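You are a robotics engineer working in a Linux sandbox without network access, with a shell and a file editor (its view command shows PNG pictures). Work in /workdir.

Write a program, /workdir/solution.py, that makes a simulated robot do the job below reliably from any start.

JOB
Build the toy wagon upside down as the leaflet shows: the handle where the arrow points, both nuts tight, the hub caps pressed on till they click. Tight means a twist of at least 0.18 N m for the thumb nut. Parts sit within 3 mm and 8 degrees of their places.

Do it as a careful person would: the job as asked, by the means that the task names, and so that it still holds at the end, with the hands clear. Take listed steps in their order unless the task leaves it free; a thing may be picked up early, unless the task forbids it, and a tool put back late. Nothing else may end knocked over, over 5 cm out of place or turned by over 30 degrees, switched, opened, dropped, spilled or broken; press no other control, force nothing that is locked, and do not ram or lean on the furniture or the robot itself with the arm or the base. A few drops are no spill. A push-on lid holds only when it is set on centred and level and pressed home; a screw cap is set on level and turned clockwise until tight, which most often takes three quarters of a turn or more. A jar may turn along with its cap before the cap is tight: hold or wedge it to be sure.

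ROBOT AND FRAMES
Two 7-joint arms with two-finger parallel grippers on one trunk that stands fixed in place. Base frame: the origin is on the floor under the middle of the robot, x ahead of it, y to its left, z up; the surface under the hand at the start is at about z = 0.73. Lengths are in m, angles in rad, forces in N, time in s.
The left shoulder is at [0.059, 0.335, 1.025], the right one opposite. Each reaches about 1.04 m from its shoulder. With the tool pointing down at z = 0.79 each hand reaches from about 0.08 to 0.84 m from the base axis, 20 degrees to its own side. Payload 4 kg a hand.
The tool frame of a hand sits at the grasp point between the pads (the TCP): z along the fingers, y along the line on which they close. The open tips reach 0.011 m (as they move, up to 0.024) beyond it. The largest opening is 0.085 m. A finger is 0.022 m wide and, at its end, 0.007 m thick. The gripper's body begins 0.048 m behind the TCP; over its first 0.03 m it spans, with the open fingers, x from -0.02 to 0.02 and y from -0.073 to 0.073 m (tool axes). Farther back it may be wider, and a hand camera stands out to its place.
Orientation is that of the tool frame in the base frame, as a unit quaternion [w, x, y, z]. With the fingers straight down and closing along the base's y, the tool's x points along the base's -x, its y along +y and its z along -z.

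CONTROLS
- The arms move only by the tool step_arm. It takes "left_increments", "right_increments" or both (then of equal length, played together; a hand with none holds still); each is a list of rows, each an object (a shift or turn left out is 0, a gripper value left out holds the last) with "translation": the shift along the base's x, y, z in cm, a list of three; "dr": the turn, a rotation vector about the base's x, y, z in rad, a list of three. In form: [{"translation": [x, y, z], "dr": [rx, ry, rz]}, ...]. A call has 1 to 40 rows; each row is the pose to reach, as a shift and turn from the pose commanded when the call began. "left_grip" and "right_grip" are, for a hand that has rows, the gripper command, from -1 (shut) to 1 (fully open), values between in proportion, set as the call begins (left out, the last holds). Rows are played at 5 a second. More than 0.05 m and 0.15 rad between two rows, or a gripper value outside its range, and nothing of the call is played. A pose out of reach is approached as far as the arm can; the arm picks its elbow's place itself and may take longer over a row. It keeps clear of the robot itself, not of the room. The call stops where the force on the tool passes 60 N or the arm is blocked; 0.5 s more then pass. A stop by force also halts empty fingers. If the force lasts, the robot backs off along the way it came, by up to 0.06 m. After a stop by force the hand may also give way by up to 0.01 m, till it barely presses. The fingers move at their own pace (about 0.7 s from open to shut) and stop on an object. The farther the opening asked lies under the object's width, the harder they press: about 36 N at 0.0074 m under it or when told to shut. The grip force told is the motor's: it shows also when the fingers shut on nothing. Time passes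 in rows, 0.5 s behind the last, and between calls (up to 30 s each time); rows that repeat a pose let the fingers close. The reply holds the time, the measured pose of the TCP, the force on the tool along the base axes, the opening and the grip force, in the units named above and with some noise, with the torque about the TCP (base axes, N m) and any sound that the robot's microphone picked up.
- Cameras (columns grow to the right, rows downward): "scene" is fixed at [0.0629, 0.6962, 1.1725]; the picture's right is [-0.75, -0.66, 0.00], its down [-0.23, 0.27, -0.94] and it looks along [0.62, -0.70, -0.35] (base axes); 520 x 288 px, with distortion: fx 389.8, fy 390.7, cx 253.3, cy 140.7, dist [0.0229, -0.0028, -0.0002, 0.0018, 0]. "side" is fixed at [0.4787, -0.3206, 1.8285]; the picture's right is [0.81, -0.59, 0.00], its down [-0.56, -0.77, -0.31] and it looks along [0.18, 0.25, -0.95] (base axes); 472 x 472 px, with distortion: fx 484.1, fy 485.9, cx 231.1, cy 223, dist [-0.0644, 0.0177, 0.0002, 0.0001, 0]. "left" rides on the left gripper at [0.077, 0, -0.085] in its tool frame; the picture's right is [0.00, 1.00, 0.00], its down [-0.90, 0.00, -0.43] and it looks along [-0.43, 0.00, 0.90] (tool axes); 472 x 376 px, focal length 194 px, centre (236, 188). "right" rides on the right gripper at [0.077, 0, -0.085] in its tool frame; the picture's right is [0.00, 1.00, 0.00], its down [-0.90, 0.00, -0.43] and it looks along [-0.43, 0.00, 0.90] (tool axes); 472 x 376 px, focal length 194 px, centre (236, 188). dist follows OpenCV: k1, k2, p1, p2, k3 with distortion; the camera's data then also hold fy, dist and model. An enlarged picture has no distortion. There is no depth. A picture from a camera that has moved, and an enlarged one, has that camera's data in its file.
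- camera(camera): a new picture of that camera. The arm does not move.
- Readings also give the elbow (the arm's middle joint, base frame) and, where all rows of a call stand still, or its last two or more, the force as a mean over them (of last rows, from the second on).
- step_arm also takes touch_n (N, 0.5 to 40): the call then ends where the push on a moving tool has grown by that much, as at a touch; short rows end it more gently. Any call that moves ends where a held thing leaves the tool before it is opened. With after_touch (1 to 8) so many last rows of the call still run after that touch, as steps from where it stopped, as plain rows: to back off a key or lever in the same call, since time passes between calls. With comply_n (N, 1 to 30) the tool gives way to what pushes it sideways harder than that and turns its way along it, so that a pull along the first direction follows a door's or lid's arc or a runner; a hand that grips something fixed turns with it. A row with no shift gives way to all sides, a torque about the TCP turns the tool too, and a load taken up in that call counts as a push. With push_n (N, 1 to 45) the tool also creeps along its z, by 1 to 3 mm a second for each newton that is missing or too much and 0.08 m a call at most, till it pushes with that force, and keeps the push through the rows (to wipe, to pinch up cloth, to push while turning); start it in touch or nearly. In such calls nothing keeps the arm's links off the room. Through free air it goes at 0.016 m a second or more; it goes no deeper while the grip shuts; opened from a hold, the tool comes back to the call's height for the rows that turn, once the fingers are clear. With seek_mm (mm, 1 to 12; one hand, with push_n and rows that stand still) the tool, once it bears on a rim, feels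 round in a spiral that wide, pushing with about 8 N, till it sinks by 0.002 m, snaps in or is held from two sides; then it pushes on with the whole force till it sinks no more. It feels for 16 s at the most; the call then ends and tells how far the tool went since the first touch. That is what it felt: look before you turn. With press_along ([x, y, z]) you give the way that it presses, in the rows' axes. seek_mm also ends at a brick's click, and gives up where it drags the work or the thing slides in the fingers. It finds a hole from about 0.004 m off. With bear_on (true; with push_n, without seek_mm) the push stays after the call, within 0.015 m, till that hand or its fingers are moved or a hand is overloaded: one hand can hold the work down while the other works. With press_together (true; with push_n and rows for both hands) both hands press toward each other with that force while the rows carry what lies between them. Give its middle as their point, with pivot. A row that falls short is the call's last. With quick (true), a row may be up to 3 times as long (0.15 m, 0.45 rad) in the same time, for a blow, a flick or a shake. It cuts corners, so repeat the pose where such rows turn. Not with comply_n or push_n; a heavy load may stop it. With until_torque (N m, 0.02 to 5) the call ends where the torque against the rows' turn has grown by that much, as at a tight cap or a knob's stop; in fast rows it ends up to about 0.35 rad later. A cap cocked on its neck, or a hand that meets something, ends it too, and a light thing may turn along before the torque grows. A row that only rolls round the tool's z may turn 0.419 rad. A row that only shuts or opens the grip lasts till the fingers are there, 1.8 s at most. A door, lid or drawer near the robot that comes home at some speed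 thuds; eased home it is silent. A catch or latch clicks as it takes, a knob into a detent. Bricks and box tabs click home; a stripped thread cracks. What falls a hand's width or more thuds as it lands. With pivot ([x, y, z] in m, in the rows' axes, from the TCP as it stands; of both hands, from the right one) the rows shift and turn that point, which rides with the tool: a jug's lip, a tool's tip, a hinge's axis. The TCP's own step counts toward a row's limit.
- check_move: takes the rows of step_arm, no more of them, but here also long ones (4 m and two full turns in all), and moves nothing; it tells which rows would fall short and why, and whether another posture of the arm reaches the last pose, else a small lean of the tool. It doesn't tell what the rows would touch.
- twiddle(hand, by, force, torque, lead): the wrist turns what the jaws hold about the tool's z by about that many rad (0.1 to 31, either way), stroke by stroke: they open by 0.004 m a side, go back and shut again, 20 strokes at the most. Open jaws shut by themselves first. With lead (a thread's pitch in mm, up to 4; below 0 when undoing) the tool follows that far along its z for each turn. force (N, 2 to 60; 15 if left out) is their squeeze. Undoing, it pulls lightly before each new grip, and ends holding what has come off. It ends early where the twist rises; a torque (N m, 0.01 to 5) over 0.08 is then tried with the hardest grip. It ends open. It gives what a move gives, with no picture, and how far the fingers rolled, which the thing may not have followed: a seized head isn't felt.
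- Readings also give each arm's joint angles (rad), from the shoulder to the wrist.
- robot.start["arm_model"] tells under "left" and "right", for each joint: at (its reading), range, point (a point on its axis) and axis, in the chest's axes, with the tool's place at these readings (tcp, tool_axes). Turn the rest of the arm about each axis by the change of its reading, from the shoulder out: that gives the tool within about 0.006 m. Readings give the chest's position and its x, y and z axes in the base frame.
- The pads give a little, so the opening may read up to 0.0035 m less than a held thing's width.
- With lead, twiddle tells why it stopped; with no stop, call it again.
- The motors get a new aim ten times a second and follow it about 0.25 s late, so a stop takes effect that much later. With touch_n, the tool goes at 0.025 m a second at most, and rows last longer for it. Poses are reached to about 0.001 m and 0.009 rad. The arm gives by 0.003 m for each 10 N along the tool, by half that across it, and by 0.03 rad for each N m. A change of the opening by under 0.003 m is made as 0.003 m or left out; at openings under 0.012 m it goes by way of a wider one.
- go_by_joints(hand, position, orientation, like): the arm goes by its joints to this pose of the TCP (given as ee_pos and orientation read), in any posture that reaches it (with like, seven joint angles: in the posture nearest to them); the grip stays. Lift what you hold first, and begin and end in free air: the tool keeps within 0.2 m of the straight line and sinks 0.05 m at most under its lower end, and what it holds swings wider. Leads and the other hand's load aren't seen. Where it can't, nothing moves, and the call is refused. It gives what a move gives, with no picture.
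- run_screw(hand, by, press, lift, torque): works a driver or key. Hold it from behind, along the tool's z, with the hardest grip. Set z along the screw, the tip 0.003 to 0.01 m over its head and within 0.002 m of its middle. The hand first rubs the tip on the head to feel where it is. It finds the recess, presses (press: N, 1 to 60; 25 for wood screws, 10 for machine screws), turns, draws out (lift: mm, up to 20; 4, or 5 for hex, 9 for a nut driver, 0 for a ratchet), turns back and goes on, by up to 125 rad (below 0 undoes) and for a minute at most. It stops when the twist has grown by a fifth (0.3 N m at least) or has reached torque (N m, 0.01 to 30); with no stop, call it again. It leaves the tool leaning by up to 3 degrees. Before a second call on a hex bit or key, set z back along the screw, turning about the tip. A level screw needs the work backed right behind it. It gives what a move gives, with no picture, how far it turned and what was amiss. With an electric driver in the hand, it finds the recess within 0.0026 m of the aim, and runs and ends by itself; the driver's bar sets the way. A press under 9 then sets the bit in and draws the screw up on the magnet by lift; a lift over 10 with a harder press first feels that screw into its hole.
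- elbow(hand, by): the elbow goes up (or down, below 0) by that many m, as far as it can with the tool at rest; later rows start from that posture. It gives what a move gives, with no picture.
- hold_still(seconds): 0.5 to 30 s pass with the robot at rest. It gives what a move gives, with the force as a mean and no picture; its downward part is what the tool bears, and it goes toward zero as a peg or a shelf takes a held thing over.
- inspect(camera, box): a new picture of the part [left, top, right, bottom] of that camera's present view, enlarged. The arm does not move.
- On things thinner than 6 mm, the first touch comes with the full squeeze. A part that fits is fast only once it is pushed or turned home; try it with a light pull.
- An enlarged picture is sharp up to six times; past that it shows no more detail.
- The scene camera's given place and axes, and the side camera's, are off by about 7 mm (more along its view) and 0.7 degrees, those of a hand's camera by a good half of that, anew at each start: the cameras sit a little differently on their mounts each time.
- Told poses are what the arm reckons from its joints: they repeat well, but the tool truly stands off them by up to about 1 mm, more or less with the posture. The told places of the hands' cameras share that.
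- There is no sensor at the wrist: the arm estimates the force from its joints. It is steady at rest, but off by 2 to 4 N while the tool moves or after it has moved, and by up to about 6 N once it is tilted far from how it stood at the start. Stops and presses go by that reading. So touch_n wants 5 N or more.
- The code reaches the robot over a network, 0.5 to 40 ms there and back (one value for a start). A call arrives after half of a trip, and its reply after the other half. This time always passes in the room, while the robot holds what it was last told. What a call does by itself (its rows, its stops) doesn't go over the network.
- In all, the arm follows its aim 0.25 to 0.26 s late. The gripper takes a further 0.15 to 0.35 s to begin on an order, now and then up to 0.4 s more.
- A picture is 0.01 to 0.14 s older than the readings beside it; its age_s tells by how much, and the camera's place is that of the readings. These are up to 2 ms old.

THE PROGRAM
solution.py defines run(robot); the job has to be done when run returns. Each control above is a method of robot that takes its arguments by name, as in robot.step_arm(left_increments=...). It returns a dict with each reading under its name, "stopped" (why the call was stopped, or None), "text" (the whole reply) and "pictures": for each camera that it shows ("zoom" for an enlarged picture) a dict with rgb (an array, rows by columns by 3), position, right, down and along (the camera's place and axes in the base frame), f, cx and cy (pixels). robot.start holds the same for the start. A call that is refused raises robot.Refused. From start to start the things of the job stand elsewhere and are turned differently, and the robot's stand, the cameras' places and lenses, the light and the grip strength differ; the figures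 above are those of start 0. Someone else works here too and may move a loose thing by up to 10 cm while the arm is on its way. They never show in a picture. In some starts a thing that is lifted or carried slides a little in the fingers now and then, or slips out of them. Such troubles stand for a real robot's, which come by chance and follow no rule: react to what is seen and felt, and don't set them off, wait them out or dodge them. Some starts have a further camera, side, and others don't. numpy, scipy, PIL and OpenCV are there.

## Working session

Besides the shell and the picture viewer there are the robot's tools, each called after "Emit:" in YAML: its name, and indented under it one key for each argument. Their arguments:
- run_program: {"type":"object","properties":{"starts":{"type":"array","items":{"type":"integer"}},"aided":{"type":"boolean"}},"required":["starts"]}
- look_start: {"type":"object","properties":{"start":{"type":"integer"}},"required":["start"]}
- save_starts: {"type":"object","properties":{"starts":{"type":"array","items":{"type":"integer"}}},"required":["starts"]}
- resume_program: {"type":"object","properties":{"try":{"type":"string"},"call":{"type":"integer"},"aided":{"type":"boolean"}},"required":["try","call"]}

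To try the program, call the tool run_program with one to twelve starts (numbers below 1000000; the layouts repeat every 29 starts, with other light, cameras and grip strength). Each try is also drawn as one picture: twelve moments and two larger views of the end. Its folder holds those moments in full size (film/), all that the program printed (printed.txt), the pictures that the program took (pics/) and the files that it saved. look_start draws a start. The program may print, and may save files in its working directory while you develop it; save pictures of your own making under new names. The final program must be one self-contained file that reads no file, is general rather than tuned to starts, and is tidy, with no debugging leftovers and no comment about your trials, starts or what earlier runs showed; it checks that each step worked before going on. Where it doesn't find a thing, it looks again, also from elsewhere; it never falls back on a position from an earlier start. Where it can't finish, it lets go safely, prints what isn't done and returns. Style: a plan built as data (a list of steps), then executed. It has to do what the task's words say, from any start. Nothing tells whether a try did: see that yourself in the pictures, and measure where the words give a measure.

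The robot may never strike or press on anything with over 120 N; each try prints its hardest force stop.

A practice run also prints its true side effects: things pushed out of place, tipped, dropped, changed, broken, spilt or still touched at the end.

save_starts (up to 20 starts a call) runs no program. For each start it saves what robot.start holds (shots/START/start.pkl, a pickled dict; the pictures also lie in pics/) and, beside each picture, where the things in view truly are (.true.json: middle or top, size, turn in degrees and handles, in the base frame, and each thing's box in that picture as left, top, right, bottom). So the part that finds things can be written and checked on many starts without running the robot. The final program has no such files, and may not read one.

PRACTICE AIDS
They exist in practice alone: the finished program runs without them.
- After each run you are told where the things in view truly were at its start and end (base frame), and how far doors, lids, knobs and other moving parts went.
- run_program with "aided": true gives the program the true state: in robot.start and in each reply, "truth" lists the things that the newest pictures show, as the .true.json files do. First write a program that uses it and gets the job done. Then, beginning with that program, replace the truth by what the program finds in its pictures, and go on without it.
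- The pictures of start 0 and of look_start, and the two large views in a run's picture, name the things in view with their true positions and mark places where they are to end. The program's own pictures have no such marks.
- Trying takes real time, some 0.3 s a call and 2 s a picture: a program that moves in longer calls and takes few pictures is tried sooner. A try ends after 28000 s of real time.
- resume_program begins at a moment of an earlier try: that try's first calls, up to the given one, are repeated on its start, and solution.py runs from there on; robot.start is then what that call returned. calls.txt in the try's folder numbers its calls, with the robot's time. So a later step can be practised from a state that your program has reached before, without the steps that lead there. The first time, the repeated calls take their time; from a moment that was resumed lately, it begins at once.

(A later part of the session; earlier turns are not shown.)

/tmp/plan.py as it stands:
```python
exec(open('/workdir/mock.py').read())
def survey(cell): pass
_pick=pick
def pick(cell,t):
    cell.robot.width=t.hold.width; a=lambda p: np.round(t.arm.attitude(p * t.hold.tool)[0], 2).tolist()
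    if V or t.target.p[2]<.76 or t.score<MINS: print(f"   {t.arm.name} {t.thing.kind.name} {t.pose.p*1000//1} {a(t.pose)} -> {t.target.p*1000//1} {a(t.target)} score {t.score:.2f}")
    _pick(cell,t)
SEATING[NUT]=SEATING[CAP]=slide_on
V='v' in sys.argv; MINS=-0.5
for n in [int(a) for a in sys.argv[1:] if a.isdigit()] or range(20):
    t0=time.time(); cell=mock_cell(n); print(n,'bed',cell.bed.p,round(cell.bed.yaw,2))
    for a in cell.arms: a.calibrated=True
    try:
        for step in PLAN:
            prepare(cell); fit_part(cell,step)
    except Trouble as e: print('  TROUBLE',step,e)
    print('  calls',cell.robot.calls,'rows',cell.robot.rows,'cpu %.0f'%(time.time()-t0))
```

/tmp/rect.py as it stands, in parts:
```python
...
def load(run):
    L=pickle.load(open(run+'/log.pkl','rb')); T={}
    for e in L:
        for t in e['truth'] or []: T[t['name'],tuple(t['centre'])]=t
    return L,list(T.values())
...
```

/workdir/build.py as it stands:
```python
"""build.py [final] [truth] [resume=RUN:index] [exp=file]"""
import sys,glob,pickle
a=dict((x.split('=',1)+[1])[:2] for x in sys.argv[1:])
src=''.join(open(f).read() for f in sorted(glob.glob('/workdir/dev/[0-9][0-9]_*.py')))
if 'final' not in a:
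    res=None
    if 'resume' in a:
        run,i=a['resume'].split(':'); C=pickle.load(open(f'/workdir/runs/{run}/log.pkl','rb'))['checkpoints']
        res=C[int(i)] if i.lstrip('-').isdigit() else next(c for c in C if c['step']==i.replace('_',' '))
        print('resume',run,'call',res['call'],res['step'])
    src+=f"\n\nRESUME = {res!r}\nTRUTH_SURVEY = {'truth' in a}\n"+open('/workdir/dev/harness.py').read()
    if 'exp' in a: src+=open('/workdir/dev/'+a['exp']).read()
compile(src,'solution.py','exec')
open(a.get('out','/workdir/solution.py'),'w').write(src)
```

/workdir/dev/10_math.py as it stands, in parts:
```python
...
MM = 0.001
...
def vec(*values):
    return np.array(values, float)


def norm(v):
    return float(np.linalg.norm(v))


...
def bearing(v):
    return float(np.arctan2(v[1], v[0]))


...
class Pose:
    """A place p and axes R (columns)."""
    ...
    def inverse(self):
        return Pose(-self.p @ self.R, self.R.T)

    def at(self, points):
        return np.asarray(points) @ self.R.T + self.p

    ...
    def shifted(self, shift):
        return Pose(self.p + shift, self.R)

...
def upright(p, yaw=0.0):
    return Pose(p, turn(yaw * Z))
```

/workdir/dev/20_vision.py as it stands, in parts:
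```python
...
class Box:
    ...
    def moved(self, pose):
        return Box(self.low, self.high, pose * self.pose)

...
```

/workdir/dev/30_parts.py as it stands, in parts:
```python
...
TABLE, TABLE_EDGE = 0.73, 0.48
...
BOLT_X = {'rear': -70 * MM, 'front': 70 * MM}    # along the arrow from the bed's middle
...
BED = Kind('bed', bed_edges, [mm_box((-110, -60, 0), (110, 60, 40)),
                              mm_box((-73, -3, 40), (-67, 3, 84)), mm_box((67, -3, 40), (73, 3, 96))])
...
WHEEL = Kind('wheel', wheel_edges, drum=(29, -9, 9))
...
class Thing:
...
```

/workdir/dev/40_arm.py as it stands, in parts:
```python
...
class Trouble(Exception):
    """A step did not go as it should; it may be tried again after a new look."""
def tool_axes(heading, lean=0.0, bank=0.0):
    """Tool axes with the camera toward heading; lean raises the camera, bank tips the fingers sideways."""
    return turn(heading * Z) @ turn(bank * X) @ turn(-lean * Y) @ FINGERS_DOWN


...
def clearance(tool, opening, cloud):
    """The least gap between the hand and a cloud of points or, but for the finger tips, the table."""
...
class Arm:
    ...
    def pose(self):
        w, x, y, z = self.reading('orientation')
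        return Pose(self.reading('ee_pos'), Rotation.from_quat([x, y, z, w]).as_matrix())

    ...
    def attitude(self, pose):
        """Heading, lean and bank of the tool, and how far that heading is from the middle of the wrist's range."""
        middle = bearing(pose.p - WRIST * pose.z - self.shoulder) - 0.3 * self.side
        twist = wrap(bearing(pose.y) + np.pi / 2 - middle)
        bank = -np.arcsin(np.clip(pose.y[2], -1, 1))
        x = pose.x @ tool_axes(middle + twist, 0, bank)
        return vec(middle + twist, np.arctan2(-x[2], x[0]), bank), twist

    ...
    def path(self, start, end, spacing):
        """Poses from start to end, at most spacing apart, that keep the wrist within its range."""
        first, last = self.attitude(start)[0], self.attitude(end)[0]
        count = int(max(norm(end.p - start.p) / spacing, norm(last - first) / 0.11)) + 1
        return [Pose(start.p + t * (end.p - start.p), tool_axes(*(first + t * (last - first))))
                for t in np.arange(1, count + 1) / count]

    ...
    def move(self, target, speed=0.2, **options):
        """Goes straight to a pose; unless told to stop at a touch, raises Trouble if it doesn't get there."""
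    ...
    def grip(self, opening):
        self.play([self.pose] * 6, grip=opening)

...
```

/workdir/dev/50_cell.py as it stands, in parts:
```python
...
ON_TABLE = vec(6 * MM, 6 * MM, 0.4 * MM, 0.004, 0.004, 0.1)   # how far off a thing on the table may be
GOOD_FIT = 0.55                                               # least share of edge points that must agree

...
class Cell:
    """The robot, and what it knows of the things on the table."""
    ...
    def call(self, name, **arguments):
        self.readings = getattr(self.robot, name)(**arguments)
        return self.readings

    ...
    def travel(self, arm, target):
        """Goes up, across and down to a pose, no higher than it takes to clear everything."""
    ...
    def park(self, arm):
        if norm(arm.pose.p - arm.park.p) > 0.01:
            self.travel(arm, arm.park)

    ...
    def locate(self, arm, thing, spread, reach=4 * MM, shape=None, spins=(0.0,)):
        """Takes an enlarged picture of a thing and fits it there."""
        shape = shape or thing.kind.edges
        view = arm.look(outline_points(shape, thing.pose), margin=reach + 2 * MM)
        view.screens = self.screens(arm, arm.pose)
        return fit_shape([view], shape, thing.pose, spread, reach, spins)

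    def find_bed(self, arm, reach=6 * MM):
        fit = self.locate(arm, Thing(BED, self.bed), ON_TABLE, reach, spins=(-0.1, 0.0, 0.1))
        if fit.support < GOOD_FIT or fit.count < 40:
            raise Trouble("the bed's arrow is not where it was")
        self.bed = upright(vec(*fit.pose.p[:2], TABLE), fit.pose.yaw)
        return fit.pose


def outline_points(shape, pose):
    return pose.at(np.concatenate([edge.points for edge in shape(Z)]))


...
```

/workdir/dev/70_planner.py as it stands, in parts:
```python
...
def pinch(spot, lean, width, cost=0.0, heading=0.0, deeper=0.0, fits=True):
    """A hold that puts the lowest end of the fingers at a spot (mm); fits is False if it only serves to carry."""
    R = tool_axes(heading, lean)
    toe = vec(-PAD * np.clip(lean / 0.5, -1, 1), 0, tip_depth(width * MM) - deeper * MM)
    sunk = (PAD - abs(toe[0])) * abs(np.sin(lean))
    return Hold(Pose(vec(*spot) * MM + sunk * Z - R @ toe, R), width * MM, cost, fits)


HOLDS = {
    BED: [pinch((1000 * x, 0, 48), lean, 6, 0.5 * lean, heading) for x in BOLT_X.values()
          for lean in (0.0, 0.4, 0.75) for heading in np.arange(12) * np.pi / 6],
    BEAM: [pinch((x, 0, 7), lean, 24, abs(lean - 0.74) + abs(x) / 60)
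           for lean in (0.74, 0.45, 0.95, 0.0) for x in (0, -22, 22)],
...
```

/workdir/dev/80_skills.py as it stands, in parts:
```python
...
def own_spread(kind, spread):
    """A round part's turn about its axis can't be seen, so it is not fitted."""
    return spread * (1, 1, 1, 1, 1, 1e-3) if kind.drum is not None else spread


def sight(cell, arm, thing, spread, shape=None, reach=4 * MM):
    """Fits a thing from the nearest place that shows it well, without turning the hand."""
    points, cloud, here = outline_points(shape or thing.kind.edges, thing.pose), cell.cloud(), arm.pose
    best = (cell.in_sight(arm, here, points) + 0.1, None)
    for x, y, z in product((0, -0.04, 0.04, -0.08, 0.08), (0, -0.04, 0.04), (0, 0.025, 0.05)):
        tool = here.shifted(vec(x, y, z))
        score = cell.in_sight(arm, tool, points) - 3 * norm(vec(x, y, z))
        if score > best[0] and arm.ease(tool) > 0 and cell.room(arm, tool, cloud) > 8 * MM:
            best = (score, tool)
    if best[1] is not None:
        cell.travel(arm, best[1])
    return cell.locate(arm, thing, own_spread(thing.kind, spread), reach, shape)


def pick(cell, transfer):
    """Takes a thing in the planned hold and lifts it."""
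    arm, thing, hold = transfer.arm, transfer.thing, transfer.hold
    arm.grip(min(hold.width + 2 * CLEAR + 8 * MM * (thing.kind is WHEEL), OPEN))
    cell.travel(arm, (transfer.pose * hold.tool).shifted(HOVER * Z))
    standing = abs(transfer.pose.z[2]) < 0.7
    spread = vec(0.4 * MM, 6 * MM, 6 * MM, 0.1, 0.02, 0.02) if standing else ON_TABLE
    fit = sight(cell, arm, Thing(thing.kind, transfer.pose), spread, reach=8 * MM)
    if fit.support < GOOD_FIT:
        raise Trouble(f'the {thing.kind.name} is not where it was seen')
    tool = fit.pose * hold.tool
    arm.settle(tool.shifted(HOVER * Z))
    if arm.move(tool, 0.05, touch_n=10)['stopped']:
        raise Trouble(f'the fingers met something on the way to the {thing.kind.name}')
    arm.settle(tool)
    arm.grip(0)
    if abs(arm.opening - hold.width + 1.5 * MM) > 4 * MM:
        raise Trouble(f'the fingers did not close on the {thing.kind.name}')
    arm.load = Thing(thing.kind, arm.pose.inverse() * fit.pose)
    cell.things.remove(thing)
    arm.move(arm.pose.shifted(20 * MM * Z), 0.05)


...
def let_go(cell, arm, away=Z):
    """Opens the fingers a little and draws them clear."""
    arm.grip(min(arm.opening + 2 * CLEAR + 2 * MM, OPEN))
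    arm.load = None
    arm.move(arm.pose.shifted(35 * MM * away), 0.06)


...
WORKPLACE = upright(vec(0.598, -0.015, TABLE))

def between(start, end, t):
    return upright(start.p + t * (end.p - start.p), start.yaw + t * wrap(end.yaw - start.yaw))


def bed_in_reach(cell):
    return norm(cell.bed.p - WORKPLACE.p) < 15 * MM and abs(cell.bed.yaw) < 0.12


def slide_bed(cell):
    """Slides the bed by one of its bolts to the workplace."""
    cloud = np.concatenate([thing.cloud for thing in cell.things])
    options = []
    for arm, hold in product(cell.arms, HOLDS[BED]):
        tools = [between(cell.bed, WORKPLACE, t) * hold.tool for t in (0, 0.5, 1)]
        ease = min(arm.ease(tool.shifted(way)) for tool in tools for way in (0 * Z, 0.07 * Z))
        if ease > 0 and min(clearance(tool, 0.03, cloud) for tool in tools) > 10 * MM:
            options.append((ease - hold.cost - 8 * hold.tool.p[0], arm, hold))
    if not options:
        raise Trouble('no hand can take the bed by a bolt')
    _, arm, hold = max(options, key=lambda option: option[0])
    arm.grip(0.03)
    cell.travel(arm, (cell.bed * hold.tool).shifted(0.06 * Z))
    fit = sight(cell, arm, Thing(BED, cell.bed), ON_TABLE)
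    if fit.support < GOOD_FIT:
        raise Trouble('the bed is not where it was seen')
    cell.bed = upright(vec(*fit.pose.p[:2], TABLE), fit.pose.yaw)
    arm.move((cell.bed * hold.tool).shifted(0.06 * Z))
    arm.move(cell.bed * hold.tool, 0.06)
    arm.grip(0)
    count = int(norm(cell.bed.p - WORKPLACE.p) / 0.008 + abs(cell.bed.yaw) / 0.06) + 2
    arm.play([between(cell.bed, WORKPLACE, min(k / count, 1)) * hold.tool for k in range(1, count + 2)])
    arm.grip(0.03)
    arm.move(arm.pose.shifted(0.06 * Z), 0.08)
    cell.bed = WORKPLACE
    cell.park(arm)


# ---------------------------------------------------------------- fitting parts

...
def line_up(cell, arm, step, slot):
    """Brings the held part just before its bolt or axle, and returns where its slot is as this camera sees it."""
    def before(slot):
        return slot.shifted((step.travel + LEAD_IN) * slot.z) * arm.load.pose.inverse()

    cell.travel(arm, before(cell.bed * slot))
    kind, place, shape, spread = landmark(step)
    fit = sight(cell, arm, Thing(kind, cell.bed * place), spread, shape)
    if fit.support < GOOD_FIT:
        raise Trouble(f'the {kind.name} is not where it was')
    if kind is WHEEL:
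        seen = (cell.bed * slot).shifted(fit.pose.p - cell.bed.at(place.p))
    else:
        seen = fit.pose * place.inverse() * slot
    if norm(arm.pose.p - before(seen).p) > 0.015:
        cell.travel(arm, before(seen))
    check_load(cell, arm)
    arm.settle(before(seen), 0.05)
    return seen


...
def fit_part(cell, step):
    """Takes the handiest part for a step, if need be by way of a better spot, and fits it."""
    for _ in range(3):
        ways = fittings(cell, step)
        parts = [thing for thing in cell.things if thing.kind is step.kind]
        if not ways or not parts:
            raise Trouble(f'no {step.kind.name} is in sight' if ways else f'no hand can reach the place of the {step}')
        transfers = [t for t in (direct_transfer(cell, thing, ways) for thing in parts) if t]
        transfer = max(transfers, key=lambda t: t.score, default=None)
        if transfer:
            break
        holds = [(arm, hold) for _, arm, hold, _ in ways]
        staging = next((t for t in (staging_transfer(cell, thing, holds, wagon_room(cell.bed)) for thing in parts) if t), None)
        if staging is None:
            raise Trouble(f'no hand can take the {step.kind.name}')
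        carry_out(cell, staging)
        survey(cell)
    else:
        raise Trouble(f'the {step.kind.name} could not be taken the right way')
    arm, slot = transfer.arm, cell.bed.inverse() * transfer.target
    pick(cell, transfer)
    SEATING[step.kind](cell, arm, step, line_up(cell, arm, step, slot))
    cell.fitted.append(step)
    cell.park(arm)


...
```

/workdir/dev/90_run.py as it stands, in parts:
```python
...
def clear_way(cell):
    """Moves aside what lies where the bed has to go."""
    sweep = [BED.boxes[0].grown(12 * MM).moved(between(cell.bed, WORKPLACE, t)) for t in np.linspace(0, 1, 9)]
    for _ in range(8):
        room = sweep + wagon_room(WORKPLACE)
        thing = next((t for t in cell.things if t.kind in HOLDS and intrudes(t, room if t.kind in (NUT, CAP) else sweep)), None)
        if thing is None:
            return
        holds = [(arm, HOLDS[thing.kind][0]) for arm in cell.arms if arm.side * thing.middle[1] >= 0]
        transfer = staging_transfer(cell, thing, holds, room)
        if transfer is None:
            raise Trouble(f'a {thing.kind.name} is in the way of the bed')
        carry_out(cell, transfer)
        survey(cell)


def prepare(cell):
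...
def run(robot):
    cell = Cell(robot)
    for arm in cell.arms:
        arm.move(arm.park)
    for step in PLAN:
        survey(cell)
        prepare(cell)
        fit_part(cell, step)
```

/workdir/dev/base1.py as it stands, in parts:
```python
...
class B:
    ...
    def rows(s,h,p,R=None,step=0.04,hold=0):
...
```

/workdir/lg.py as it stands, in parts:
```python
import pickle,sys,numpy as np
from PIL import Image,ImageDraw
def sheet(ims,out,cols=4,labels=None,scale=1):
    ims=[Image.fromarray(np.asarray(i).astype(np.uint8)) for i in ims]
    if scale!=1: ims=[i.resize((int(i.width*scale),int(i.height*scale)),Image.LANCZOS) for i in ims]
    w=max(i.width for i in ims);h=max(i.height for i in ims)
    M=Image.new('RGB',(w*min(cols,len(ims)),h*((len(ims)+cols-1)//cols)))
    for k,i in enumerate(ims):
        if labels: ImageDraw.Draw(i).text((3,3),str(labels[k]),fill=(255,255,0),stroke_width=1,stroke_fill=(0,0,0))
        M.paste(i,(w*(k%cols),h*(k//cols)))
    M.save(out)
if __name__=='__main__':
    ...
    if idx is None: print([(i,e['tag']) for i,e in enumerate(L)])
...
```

```bash
cd /workdir && grep -v 'calibrate bed\|travel' runs/007_start0/out.txt | cut -c1-200 | head -70
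```

```text
  #1 6s run 30 l [ 550.3  299.7 1040.4] F [ 0.3  0.  -1.8] Tz 0.07 w 85.1/0   
  #2 13s run 30 r [ 550.2 -299.5 1040.3] F [-0.8  0.8 -0.9] Tz 0.01 w 85.1/0   
survey  [#2 cpu 0 real 8]
  truth on wagon [] bed [712.  30. 730.] -8
calibrate  [#4 cpu 0 real 9]
survey  [#21 cpu 1 real 30]
  truth on wagon [] bed [712.  30. 730.] -8
calibrate  [#23 cpu 1 real 31]
survey  [#37 cpu 2 real 50]
  truth on wagon [] bed [712.  30. 730.] -8
slide_bed  [#39 cpu 2 real 51]
  #40 66s slide_bed 6 l [ 550.4  299.9 1040.2] F [-0.5  0.2 -0.6] Tz 0.08 w 30.4/0 {'left_grip': np.float64(-0.29)}  
  fit12 slide_bed bed_edges sup 1.00 n 112 at [712.1  30.9 730. ] d [0.1 0.9 0. ] dr [-0.   0.  -0.1]
  #43 70s slide_bed 2 l [642.   42.5 865.8] F [ 0.1  0.9 -1.1] Tz 0.11 w 30.4/0   
  #44 72s slide_bed 7 l [641.6  41.3 804.4] F [0.8 0.2 0.8] Tz 0.01 w 30.4/0   
  #45 74s slide_bed 6 l [641.6  41.3 804.4] F [0.5 0.4 0.9] Tz -0.01 w 5.5/35 {'left_grip': np.float64(-1.0)}  
  #46 79s slide_bed 20 l [526.9 -14.5 804.6] F [ 1.3  0.9 -1.1] Tz -0.06 w 5.5/34   
  #47 82s slide_bed 6 l [527.1 -14.4 804.5] F [ 0.9  0.7 -1. ] Tz 0.04 w 30.0/0 {'left_grip': np.float64(-0.29)}  
  #48 83s slide_bed 5 l [526.7 -15.  865.1] F [-0.2  1.9 -1.1] Tz -0.07 w 30.0/0   
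survey  [#49 cpu 2 real 69]
  truth on wagon [] bed [597.  -5. 730.] 9
slide_bed  [#51 cpu 2 real 70]
  #52 89s slide_bed 6 r [ 549.7 -300.1 1039.8] F [-0.8 -1.  -1.4] Tz 0.01 w 30.4/0 {'right_grip': np.float64(-0.29)}  
  fit13 slide_bed bed_edges sup 1.00 n 112 at [596.8  -5.1 730. ] d [-0.2 -0.1  0. ] dr [-0.   0.   0.1]
  #55 92s slide_bed 2 r [526.6 -15.9 865.1] F [-0.7 -2.4 -0.8] Tz 0.15 w 30.4/0   
  #56 94s slide_bed 7 r [526.4 -16.8 805.3] F [-1.  -2.  -1.2] Tz 0.07 w 30.4/0   
  #57 96s slide_bed 6 r [526.3 -16.8 805.1] F [-1.3 -1.8 -1.1] Tz 0.07 w 5.5/34 {'right_grip': np.float64(-1.0)}  
  #58 98s slide_bed 6 r [526.6 -14.7 805. ] F [-0.8 -0.4 -2. ] Tz -0.07 w 5.5/34   
  #59 100s slide_bed 6 r [526.6 -14.7 805. ] F [-0.4 -0.7 -1.7] Tz -0.03 w 30.0/0 {'right_grip': np.float64(-0.29)}  
  #60 102s slide_bed 5 r [526.3 -15.5 864.8] F [-0.4  0.2 -0.3] Tz -0.05 w 30.0/0   
survey  [#61 cpu 2 real 85]
  truth on wagon [] bed [597.  -4. 730.] 9
slide_bed  [#63 cpu 2 real 85]
  #64 107s slide_bed 6 r [ 550.  -299.4 1040.5] F [-0.6  0.4 -1.2] Tz -0.08 w 30.0/0 {'right_grip': np.float64(-0.29)}  
  fit14 slide_bed bed_edges sup 1.00 n 112 at [597.3  -4.7 730. ] d [ 0.3 -0.7  0. ] dr [-0.   0.  -0.4]
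  #67 110s slide_bed 2 r [526.7 -15.5 864.6] F [-0.6 -1.6 -1.6] Tz 0.03 w 30.0/0   
  #68 112s slide_bed 6 r [526.8 -16.3 805.1] F [-0.5 -1.7 -1.3] Tz 0.13 w 30.0/0   
  #69 114s slide_bed 6 r [526.8 -16.2 805.2] F [-0.5 -0.9 -1.7] Tz 0.15 w 5.5/34 {'right_grip': np.float64(-1.0)}  
  #70 116s slide_bed 6 r [526.7 -14.5 805.2] F [ 0.8 -0.9 -0.7] Tz 0.01 w 5.5/35   
  #71 118s slide_bed 6 r [526.7 -14.5 805.1] F [ 1.2 -0.7 -0.8] Tz 0.05 w 30.0/0 {'right_grip': np.float64(-0.29)}  
  #72 120s slide_bed 5 r [526.5 -14.5 865.8] F [-0.9  0.  -1. ] Tz -0.09 w 30.0/0   
survey  [#73 cpu 3 real 99]
  truth on wagon [] bed [598.  -4. 730.] 8
slide_bed  [#75 cpu 3 real 100]
  #76 125s slide_bed 6 r [ 549.8 -300.  1039.5] F [ 0.9  0.6 -0.4] Tz 0.06 w 30.0/0 {'right_grip': np.float64(-0.29)}  
  fit15 slide_bed bed_edges sup 1.00 n 112 at [597.5  -4.4 729.8] d [-0.5 -0.4 -0.2] dr [-0.   0.   0.5]
  #79 128s slide_bed 2 r [526.9 -16.  864.9] F [-0.7 -0.1 -1. ] Tz -0.05 w 30.0/0   
  #80 130s slide_bed 6 r [527.  -14.5 804.8] F [ 0.  -1.1 -0.5] Tz 0.11 w 30.0/0   
  #81 132s slide_bed 6 r [527.  -14.6 804.9] F [ 0.1 -1.4 -0.6] Tz 0.09 w 5.5/34 {'right_grip': np.float64(-1.0)}  
  #82 134s slide_bed 6 r [525.8 -14.7 805. ] F [-0.3 -0.4 -1.5] Tz 0.03 w 5.5/34   
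  #83 136s slide_bed 6 r [525.9 -14.7 805. ] F [-0.4 -0.5 -1.3] Tz 0.01 w 30.0/0 {'right_grip': np.float64(-0.29)}  
  #84 138s slide_bed 5 r [525.9 -14.3 865.1] F [ 1.  -0.9 -0.6] Tz 0.14 w 30.0/0   
survey  [#85 cpu 3 real 113]
  truth on wagon [] bed [597.  -5. 730.] 8
fit_part rear beam [#87 cpu 3 real 115]
pick right beam [ 548. -301.  730.] [0.96, 0.74, -0.0] -> [527.7 -14.7 770. ] [1.71, 0.74, -0.0] score 0.89 [#87 cpu 3 real 115]
  #88 143s pick 6 r [ 550.  -300.9 1039.9] F [-1.4 -1.5 -0.7] Tz 0.27 w 35.9/0 {'right_grip': np.float64(-0.15)}  
  fit16 pick beam_edges sup 0.49 n 82 at [ 555.1 -292.8  730.1] d [7.1 8.2 0.1] dr [ 0. -0. -1.]
TROUBLE pick the beam is not where it was seen
Traceback (most recent call last):
  File "solution.py", line 1257, in run
    try: (globals().get('experiment') or _run)(Spy(robot))
         ~~~~~~~~~~~~~~~~~~~~~~~~~~~~~~~~~~~~~^^^^^^^^^^^^
  File "solution.py", line 1147, in run
    fit_part(cell, step)
    ~~~~~~~~^^^^^^^^^^^^
  File "solution.py", line 1198, in wrapped
    try: return fn(*a, **k)
                ~~^^^^^^^^^
  File "solution.py", line 1097, in fit_part
```

```bash
cd /workdir && python3 - <<'E'
s=open('dev/80_skills.py').read()
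a=s.index("def between(start"); b=s.index("# ---------------------------------------------------------------- fitting parts")
s=s[:a]+'''def bed_in_reach(bed):
    return norm(bed.p - WORKPLACE.p) < 15 * MM and abs(bed.yaw) < 0.1


def towed(bed, end):
    """The poses that the bed goes through when one bolt is drawn straight to its spot at the workplace."""
    bolt = BOLT_X[end] * X
    start, goal = bed.at(bolt), WORKPLACE.at(bolt)
    trail = -np.sign(bolt[0]) * 0.17 * X   # the point that follows the bolt like a trailer's axle
    poses = [bed]
    for spot in np.linspace(start, goal, int(norm(goal - start) / 0.01) + 2)[1:]:
        yaw = bearing((spot - poses[-1].at(bolt + trail)) * np.sign(bolt[0]))
        poses.append(upright(spot, yaw) * Pose(-bolt))
    return poses


def tows(bed):
    """The bolts to draw, one after the other, to bring the bed to the workplace, each with the bed's way."""
    found = []
    while not bed_in_reach(bed) and len(found) < 4:
        off = {end: norm(bed.at(x * X) - WORKPLACE.at(x * X)) for end, x in BOLT_X.items()}
        end = 'rear' if off['rear'] > 0.02 and bed.at(BOLT_X['rear'] * X)[0] > 0.54 else max(off, key=off.get)
        found.append((end, towed(bed, end)))
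        bed = found[-1][1][-1]
    return found


def slide_bed(cell, end):
    """Draws the bed by one of its bolts to the workplace."""
    bolt, cloud = BOLT_X[end] * X, np.concatenate([thing.cloud for thing in cell.things])
    options = []
    for arm, hold in product(cell.arms, BOLT_HOLDS):
        tools = [hold.tool.shifted(bed.at(bolt)) for bed in (cell.bed, WORKPLACE)]
        ease = min(arm.ease(tool.shifted(h * Z)) for tool in tools for h in (0, 0.07))
        if ease > 0 and min(clearance(tool, 0.03, cloud) for tool in arm.path(*tools, 0.02) + tools) > 10 * MM:
            options.append((ease - hold.cost - 0.2 * abs(arm.attitude(tools[0])[1]), arm, hold))
    if not options:
        raise Trouble('no hand can take the bed by a bolt')
    _, arm, hold = max(options, key=lambda option: option[0])
    arm.grip(0.03)
    cell.travel(arm, hold.tool.shifted(cell.bed.at(bolt) + 0.06 * Z))
    cell.bed = flat(sight(cell, arm, Thing(BED, cell.bed), ON_TABLE))
    arm.move(hold.tool.shifted(cell.bed.at(bolt) + 0.06 * Z))
    arm.move(hold.tool.shifted(cell.bed.at(bolt)), 0.06)
    arm.grip(0)
    arm.move(hold.tool.shifted(WORKPLACE.at(bolt)), 0.05)
    cell.bed = towed(cell.bed, end)[-1]
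    let_go(cell, arm)
    cell.park(arm)


'''+s[b:]
s=s.replace('''    return cell.locate(arm, thing, own_spread(thing.kind, spread), reach, shape)
''','''    fit = cell.locate(arm, thing, own_spread(thing.kind, spread), reach, shape)
    if fit.support < GOOD_FIT:
        raise Trouble(f'the {thing.kind.name} is not where it was seen')
    return fit.pose
''')
s=s.replace('''    fit = sight(cell, arm, Thing(thing.kind, transfer.pose), spread, reach=8 * MM)
    if fit.support < GOOD_FIT:
        raise Trouble(f'the {thing.kind.name} is not where it was seen')
    tool = fit.pose * hold.tool
''','''    pose = sight(cell, arm, Thing(thing.kind, transfer.pose), spread, reach=8 * MM)
    tool = pose * hold.tool
''').replace("arm.pose.inverse() * fit.pose)\n    cell.things.remove","arm.pose.inverse() * pose)\n    cell.things.remove")
s=s.replace('''    fit = sight(cell, arm, Thing(kind, cell.bed * place), spread, shape)
    if fit.support < GOOD_FIT:
        raise Trouble(f'the {kind.name} is not where it was')
    if kind is WHEEL:
        seen = (cell.bed * slot).shifted(fit.pose.p - cell.bed.at(place.p))
    else:
        seen = fit.pose * place.inverse() * slot
''','''    pose = sight(cell, arm, Thing(kind, cell.bed * place), spread, shape)
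    if kind is WHEEL:
        seen = (cell.bed * slot).shifted(pose.p - cell.bed.at(place.p))
    else:
        seen = pose * place.inverse() * slot
''')
open('dev/80_skills.py','w').write(s)
s=open('dev/70_planner.py').read()
s=s.replace('''HOLDS = {
    BED: [pinch((1000 * x, 0, 48), lean, 6, 0.5 * lean, heading) for x in BOLT_X.values()
          for lean in (0.0, 0.4, 0.75) for heading in np.arange(12) * np.pi / 6],
''','''BOLT_HOLDS = [pinch((0, 0, 50), lean, 6, 0.3 * lean, k * np.pi / 6) for lean in (0.0, 0.4, 0.75) for k in range(12)]
HOLDS = {
''')
open('dev/70_planner.py','w').write(s)
s=open('dev/50_cell.py').read()
a=s.index("    def find_bed"); b=s.index("def outline_points")
s=s[:a]+'''
def flat(pose):
    """The nearest pose that stands on the table."""
    return upright(vec(*pose.p[:2], TABLE), pose.yaw)


'''+s[b:]
s=s.replace("GOOD_FIT = 0.55 ","GOOD_FIT = 0.62 ")
open('dev/50_cell.py','w').write(s)
s=open('dev/90_run.py').read()
s=s.replace("moved(between(cell.bed, WORKPLACE, t)) for t in np.linspace(0, 1, 9)]","moved(pose) for _, way in tows(cell.bed) for pose in way]")
s=s.replace("bed_in_reach(cell)","bed_in_reach(cell.bed)").replace("slide_bed(cell)","slide_bed(cell, tows(cell.bed)[0][0])")
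s=s.replace('''        survey(cell)
        prepare(cell)
        fit_part(cell, step)
''','''        for _ in range(3):
            try:
                if step not in cell.fitted:
                    survey(cell)
                    prepare(cell)
                    fit_part(cell, step)
            except Trouble:
                if any(arm.load for arm in cell.arms):
                    raise
''').replace("        arm.move(arm.park)\n","        if cell.bed is None:\n            arm.move(arm.park)\n")
open('dev/90_run.py','w').write(s)
E
python3 /tmp/plan.py 4 7 14 16| cut -c1-150;  python3 build.py truth
```

```text
4 bed [ 0.68 -0.02  0.73] -0.66
   left handle [830. 124. 730.] [0.02, 0.5, -0.0] -> [765. 320. 730.] [-0.52, 0.5, -0.0] score 1.94
   left handle [765. 320. 730.] [1.05, 0.4, -0.0] -> [667. -15. 800.] [-0.04, 0.4, -0.0] score -0.59
   right nut [ 781. -325.  730.] [0.79, 0.5, -0.0] -> [ 740. -350.  730.] [0.26, 0.5, -0.0] score 1.99
  calls 353 rows 2005 cpu 11
7 bed [0.64 0.03 0.73] -0.44
   right beam [ 587. -175.  730.] [1.59, 0.74, -0.0] -> [ 560. -260.  730.] [1.05, 0.74, -0.0] score 1.90
   right cap [ 648. -120.  730.] [0.52, 0.78, -0.0] -> [ 530. -170.  730.] [-0.26, 0.78, -0.0] score 1.87
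   left handle [851.  30. 730.] [0.05, 0.3, -0.0] -> [765. 320. 730.] [-0.52, 0.3, -0.0] score 1.82
   left handle [765. 320. 730.] [1.05, 0.4, -0.0] -> [667.  -8. 800.] [0.05, 0.4, -0.0] score -0.53
  calls 350 rows 2013 cpu 12
14 bed [ 0.64 -0.01  0.73] 0.58
   right beam [ 571. -230.  730.] [1.48, 0.74, -0.0] -> [ 560. -260.  730.] [1.05, 0.74, -0.0] score 1.90
   left handle [832. 208. 730.] [0.05, 0.3, -0.0] -> [765. 290. 730.] [-0.52, 0.3, -0.0] score 1.96
  calls 348 rows 1987 cpu 10
16 bed [ 0.65 -0.04  0.73] 0.58
   left handle [824. 137. 730.] [-0.05, 0.5, -0.0] -> [650. 285. 730.] [-1.05, 0.5, -0.0] score 1.90
  calls 341 rows 1940 cpu 10
```

Emit:
run_program:
  starts: [0]
  aided: true

```text
start 0: the program ran to its end; ended at 150 s after 97 calls; force stops 0; side effects: none; picture: runs/008_start0/film.png
truly, at the start (base frame, m): wagon bed middle [0.712, 0.03, 0.778], turned -98.0 degrees; axle beam middle [0.579, 0.273, 0.747], turned -93.0 degrees; wagon wheel middle [0.725, 0.305, 0.764], turned -176.0 degrees; wagon wheel middle [0.73, 0.239, 0.764], turned -176.0 degrees; thick washer middle [0.867, -0.223, 0.74], turned -106.0 degrees; axle beam middle [0.548, -0.301, 0.747], turned -125.0 degrees; wagon wheel middle [0.745, -0.219, 0.764], turned 2.0 degrees; wagon wheel middle [0.747, -0.285, 0.764], turned 2.0 degrees; thick washer middle [0.853, -0.271, 0.74], turned -106.0 degrees; wagon handle middle [0.896, 0.155, 0.736], turned 7.0 degrees; hub cap middle [0.626, 0.137, 0.739], turned -115.0 degrees; hub cap middle [0.769, 0.148, 0.739], turned -78.0 degrees; thumb nut middle [0.567, -0.391, 0.737], turned -92.0 degrees; hub cap middle [0.568, -0.16, 0.739], turned -115.0 degrees; hub cap middle [0.635, -0.304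, 0.739], turned -84.0 degrees; thumb nut middle [0.688, -0.372, 0.737], turned -127.0 degrees
truly, at the end (base frame, m): wagon bed middle [0.598, -0.018, 0.778], turned -92.0 degrees; axle beam middle [0.631, 0.269, 0.749], turned -68.0 degrees; wagon wheel middle [0.725, 0.305, 0.764], turned -176.0 degrees; wagon wheel middle [0.73, 0.239, 0.764], turned -176.0 degrees; thick washer middle [0.867, -0.223, 0.74], turned -106.0 degrees; axle beam middle [0.528, -0.016, 0.787], turned -92.0 degrees; wagon wheel middle [0.745, -0.219, 0.764], turned 2.0 degrees; wagon wheel middle [0.747, -0.285, 0.764], turned 2.0 degrees; thick washer middle [0.853, -0.271, 0.74], turned -106.0 degrees; wagon handle middle [0.896, 0.155, 0.736], turned 7.0 degrees; hub cap middle [0.626, 0.137, 0.739], turned -115.0 degrees; hub cap middle [0.769, 0.148, 0.739], turned -78.0 degrees; thumb nut middle [0.567, -0.391, 0.737], turned -92.0 degrees; hub cap middle [0.568, -0.16, 0.739], turned -115.0 degrees; hub cap middle [0.635, -0.304, 0.739], turned -84.0 degrees; thumb nut middle [0.688, -0.372, 0.737], turned -127.0 degrees
^^^^^^^^^^^^^^
  File "solution.py", line 1215, in wrapped
    try: return fn(*a, **k)
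                ~~^^^^^^^^^
  File "solution.py", line 1047, in line_up
    cell.travel(arm, before(cell.bed * slot))
    ~~~~~~~~~~~^^^^^^^^^^^^^^^^^^^^^^^^^^^^^^
  File "solution.py", line 679, in travel
    arm.move(up, 0.1)
    ~~~~~~~~^^^^^^^^^
  File "solution.py", line 592, in move
    raise Trouble(f'the {self.name} arm was stopped: {reply["stopped"]}')
<run_path>.Trouble: the left arm was stopped: stopped in row 6 (left hand): the held thing left the tool; the commanded pose is now the measured one
```

```bash
cd /workdir && cat > show.sh <<'E'
#!/bin/bash
# show.sh RUN FROM_PATTERN [lines]
awk -v p="$2" 'index($0,p){f=1} f' /workdir/runs/$1/out.txt | grep -v '^  File\|^    \|^Traceback' | sed 's/np.float64//g; s/left_grip/g/; s/right_grip/g/; s/  */ /g' | cut -c1-${4:-190} | head -${3:-60}
E
chmod +x show.sh; ./show.sh 008_start0 fit_part; python3 fv.py 008_start0 14-21 4 0.8
```

```text
fit_part rear beam [#52 cpu 2 real 66]
pick right beam [ 548. -301. 730.] [0.96, 0.74, -0.0] -> [528. -15.6 770. ] [1.54, 0.74, -0.0] score 0.92 [#52 cpu 2 real 66]
 #53 89s pick 6 r [ 550.7 -300.2 1040.1] F [-1.8 -1. -1.2] Tz 0.11 w 36.5/0 {'g': (-0.15)} 
 #54 92s travel 11 r [ 542.3 -307.5 806.8] F [-1.1 -3.6 -0.3] Tz 0.14 w 36.5/0 
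 fit13 pick beam_edges sup 1.00 n 78 at [ 548.5 -301. 730.2] d [0.5 0. 0.2] dr [ 0. -0. 0.7]
 #56 94s pick 2 r [ 544.5 -307.8 807.8] F [-1.8 -3. -1.1] Tz 0.03 w 36.5/0 
 #57 94s pick 2 r [ 544.6 -307. 807.8] F [-1.6 -4.5 -1.2] Tz 0.13 w 36.5/0 
 #58 96s pick 2 r [ 543.5 -307.8 807.3] F [-0.8 -4. -0.8] Tz 0.13 w 36.5/0 
 #59 98s pick 6 r [ 543.2 -308. 762. ] F [-0.3 -2.2 -0.6] Tz 0.15 w 36.5/0 {'touch_n': 10} 
 #60 99s pick 2 r [ 543.9 -307. 763.2] F [ 0.4 -1.8 -2. ] Tz 0.23 w 36.5/0 
 #61 100s pick 2 r [ 543.9 -308.4 762. ] F [ 0.2 -3.3 -1.3] Tz 0.26 w 36.5/0 
 #62 101s pick 2 r [ 544.7 -307.6 762.1] F [-0.1 -3.2 -1.1] Tz 0.18 w 36.5/0 
 #63 103s pick 6 r [ 544.8 -307.6 762. ] F [-0.3 -3. -1.3] Tz 0.13 w 23.9/36 {'g': (-1.0)} 
 #64 104s pick 4 r [ 544.5 -307.8 782.6] F [-0.2 -2.8 -2.8] Tz 0.19 w 23.9/36 
line_up [#64 cpu 2 real 79]
 #65 106s travel 6 r [ 544.4 -308.2 862.6] F [-0.7 -2. -3.6] Tz 0.02 w 23.9/36 
 #66 109s travel 9 r [527.8 -22.5 862.2] F [ 0.4 -2.8 -1.8] Tz 0.19 w 23.9/36 
 #67 110s travel 2 r [529.3 -23.4 852.2] F [-0.5 -2.8 -1.6] Tz -0.03 w 23.9/36 
 #68 111s travel 2 r [528.9 -23.2 861.7] F [ 0.3 -3.4 -1. ] Tz -0.07 w 23.9/35 
 #69 112s travel 3 r [488.9 -62.8 863. ] F [ 1.2 -4.1 -0.9] Tz 0.18 w 23.9/36 
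 #70 113s travel 2 r [489.5 -64.5 851.6] F [-0.6 -2.8 -1. ] Tz -0.20 w 23.9/36 
 fit14 line_up bed_edges sup 1.00 n 112 at [597.4 -18.4 729.9] d [-0.6 -0.4 -0.1] dr [0. 0. 0.5]
 #72 114s travel 2 r [489.6 -64.3 861.9] F [ 1. -2.1 -1.6] Tz 0.10 w 23.9/36 
 #73 115s travel 3 r [528.4 -23.1 860.8] F [ 0.5 -4.4 -1.1] Tz 0.09 w 23.9/36 
 #74 116s travel 2 r [527.4 -24.5 851.9] F [ 0.1 -3.3 -0.4] Tz 0.02 w 23.9/36 
 fit15 check_load beam_edges sup 0.98 n 52 at [527.4 -17.6 821.9] d [ 0.6 -0.9 1.8] dr [-1.6 0.9 -0.3]
 #76 117s line_up 2 r [527.5 -24.1 850. ] F [-1.1 -3.5 -1.1] Tz 0.00 w 23.9/36 
 #77 118s line_up 2 r [526.8 -24.4 850.1] F [-0.7 -3.7 -0.5] Tz 0.00 w 23.9/36 
 #78 119s line_up 2 r [526.8 -24.3 849.8] F [-0.2 -2.7 -0.3] Tz 0.03 w 23.9/36 
 #79 122s push_on 14 r [527.6 -23.3 801.9] F [-1.7 -2.6 2.6] Tz 0.16 w 23.9/36 {'touch_n': 6} 
 #80 125s let_go 6 r [527.7 -23.3 801.9] F [-0.6 -2.7 0. ] Tz 0.13 w 38.4/0 {'g': (-0.11)} 
 #81 126s let_go 4 r [526.7 -23.8 835.3] F [-0.8 -3.2 -0.4] Tz -0.01 w 38.4/0 
 #82 130s travel 16 r [ 550.6 -300. 1039.9] F [-0.5 -0.8 -1.6] Tz 0.02 w 38.4/0 
survey [#82 cpu 3 real 110]
 truth on wagon [('beam', [-70.0, -0.4, 40.0])] bed [598. -18. 730.] -2
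fit_part front beam [#84 cpu 3 real 111]
pick left beam [579. 273. 730.] [-1.62, 0.74, -0.0] -> [668. -20.4 770. ] [-1.61, 0.74, -0.0] score 0.65 [#84 cpu 3 real 111]
 #85 132s pick 6 l [ 550.4 299.8 1040.3] F [0.5 1. 0.5] Tz 0.12 w 35.9/0 {'g': (-0.15)} 
 #86 136s travel 16 l [579. 280.6 805.8] F [-2.8 1.1 0.1] Tz 0.13 w 35.9/0 
 fit16 pick beam_edges sup 1.00 n 82 at [579.3 273.7 730.1] d [0.3 0.7 0.1] dr [ 0. -0. 0.2]
 #88 137s pick 2 l [580.6 281.9 808.8] F [-2.6 0.9 0.2] Tz 0.13 w 35.9/0 
 #89 138s pick 2 l [578.9 282. 807.2] F [-2.5 -0.2 -1. ] Tz 0.05 w 35.9/0 
 #90 139s pick 2 l [580. 281.2 807.3] F [-3.3 0.2 -0.7] Tz 0.10 w 35.9/0 
 #91 141s pick 6 l [579.3 281.9 762.5] F [-2. 1.9 -1.8] Tz 0.10 w 35.9/0 {'touch_n': 10} 
 #92 142s pick 2 l [580.2 282.4 762.5] F [-1. 1.5 -1.8] Tz -0.06 w 35.9/0 
 #93 143s pick 2 l [579.3 281.8 762.6] F [-1.5 1. -1.1] Tz -0.01 w 35.9/0 
 #94 144s pick 2 l [579.9 281.6 761.6] F [-1.9 1.6 -0.5] Tz 0.08 w 35.9/0 
 #95 146s pick 6 l [579.9 281.5 761.6] F [-1.8 1.5 -0.5] Tz 0.09 w 23.9/36 {'g': (-1.0)} 
 #96 148s pick 4 l [579.7 281.5 782.2] F [-2.8 2.2 -2.6] Tz -0.02 w 23.9/36 
line_up [#96 cpu 3 real 125]
 #97 150s travel 6 l [579.6 282.1 871.9] F [-2.3 1.4 -1.1] Tz 0.03 w 0.0/29 stopped in row 6 (left hand): the held thing left the tool; the commanded pose is now the measured one {'stopped i
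TROUBLE line_up the left arm was stopped: stopped in row 6 (left hand): the held thing left the tool; the commanded pose is now the measured one
<run_path>.Trouble: the left arm was stopped: stopped in row 6 (left hand): the held thing left the tool; the commanded pose is now the measured one

END calls 97 cpu 4 real 127
```

View /tmp/a.png

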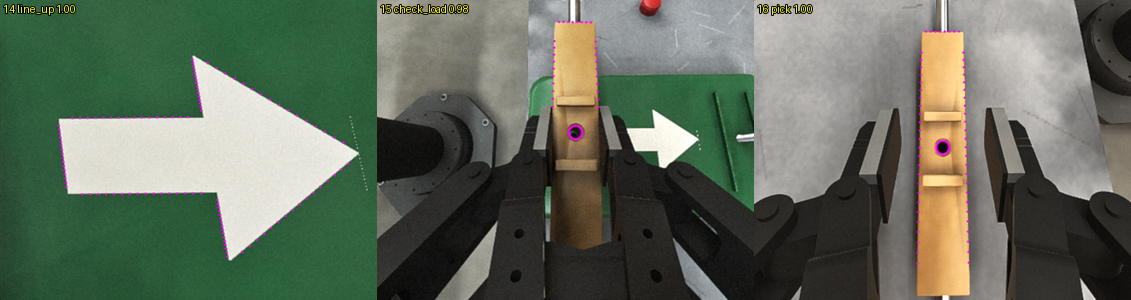

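```bash
cd /workdir && cat > dev/x1.py <<'E'

def experiment(robot):
    cell = Cell(robot); arm = cell.arms[1]
    arm.move(Pose(vec(.55, -.05, .93), tool_axes(1.0, .74)))
    out = []; rng = np.random.default_rng(0)
    def go(tag, rows, dr=None, **k):
        r = cell.call('step_arm', right_increments=[{'translation': list(np.array(d) / 10), **({'dr': list(dr)} if dr is not None else {})} for d in rows], **k)
        out.append((tag, np.array(rows[-1], float), arm.pose.p * 1000, arm.pose.R, r['time'], r['right_joint angles']))
    for i in range(6): go('zero', [(0, 0, 0)])
    for size in (0.01, 0.1, 0.4, 2, 10):
        for i in range(12): go(f's{size}', [(size * (-1) ** i, 0, 0)])
    for i in range(14): go('ramp.2', [(0.2, 0, 0)])
    for i in range(10): go('hold', [(2 * (-1) ** i, 0, 0)] * 8)
    for i in range(10): go('back', [(2, 0, 0), (0, 0, 0)])
    for i in range(10): go('touch', [(0, 0, 2 * (-1) ** i)] * 2, touch_n=10)
    for i in range(8): go('comply', [(0, 0, 2 * (-1) ** i)] * 2, comply_n=10)
    for i in range(8): go('dr0', [(0, 0, 0)], dr=(0, 0, 1e-5))
    pickle.dump(out, open('x1.pkl', 'wb'))
E
python3 build.py truth exp=x1.py; python3 - <<'E'
import pickle
F=pickle.load(open('/workdir/runs/008_start0/log.pkl','rb'))
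E
```

```text
(no output)
```

Emit:
run_program:
  starts: [0]
  aided: true

```text
start 0: the program ran to its end; ended at 117 s after 127 calls; force stops 0; side effects: none; picture: runs/009_start0/film.png
truly, at the start (base frame, m): wagon bed middle [0.712, 0.03, 0.778], turned -98.0 degrees; axle beam middle [0.579, 0.273, 0.747], turned -93.0 degrees; wagon wheel middle [0.725, 0.305, 0.764], turned -176.0 degrees; wagon wheel middle [0.73, 0.239, 0.764], turned -176.0 degrees; thick washer middle [0.867, -0.223, 0.74], turned -106.0 degrees; axle beam middle [0.548, -0.301, 0.747], turned -125.0 degrees; wagon wheel middle [0.745, -0.219, 0.764], turned 2.0 degrees; wagon wheel middle [0.747, -0.285, 0.764], turned 2.0 degrees; thick washer middle [0.853, -0.271, 0.74], turned -106.0 degrees; wagon handle middle [0.896, 0.155, 0.736], turned 7.0 degrees; hub cap middle [0.626, 0.137, 0.739], turned -115.0 degrees; hub cap middle [0.769, 0.148, 0.739], turned -78.0 degrees; thumb nut middle [0.567, -0.391, 0.737], turned -92.0 degrees; hub cap middle [0.568, -0.16, 0.739], turned -115.0 degrees; hub cap middle [0.635, -0.304, 0.739], turned -84.0 degrees; thumb nut middle [0.688, -0.372, 0.737], turned -127.0 degrees
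truly, at the end (base frame, m): wagon bed middle [0.712, 0.03, 0.778], turned -98.0 degrees; axle beam middle [0.579, 0.273, 0.747], turned -93.0 degrees; wagon wheel middle [0.725, 0.305, 0.764], turned -176.0 degrees; wagon wheel middle [0.73, 0.239, 0.764], turned -176.0 degrees; thick washer middle [0.867, -0.223, 0.74], turned -106.0 degrees; axle beam middle [0.548, -0.301, 0.747], turned -125.0 degrees; wagon wheel middle [0.745, -0.219, 0.764], turned 2.0 degrees; wagon wheel middle [0.747, -0.285, 0.764], turned 2.0 degrees; thick washer middle [0.853, -0.271, 0.74], turned -106.0 degrees; wagon handle middle [0.896, 0.155, 0.736], turned 7.0 degrees; hub cap middle [0.626, 0.137, 0.739], turned -115.0 degrees; hub cap middle [0.769, 0.148, 0.739], turned -78.0 degrees; thumb nut middle [0.567, -0.391, 0.737], turned -92.0 degrees; hub cap middle [0.568, -0.16, 0.739], turned -115.0 degrees; hub cap middle [0.635, -0.304, 0.739], turned -84.0 degrees; thumb nut middle [0.688, -0.372, 0.737], turned -127.0 degrees
```

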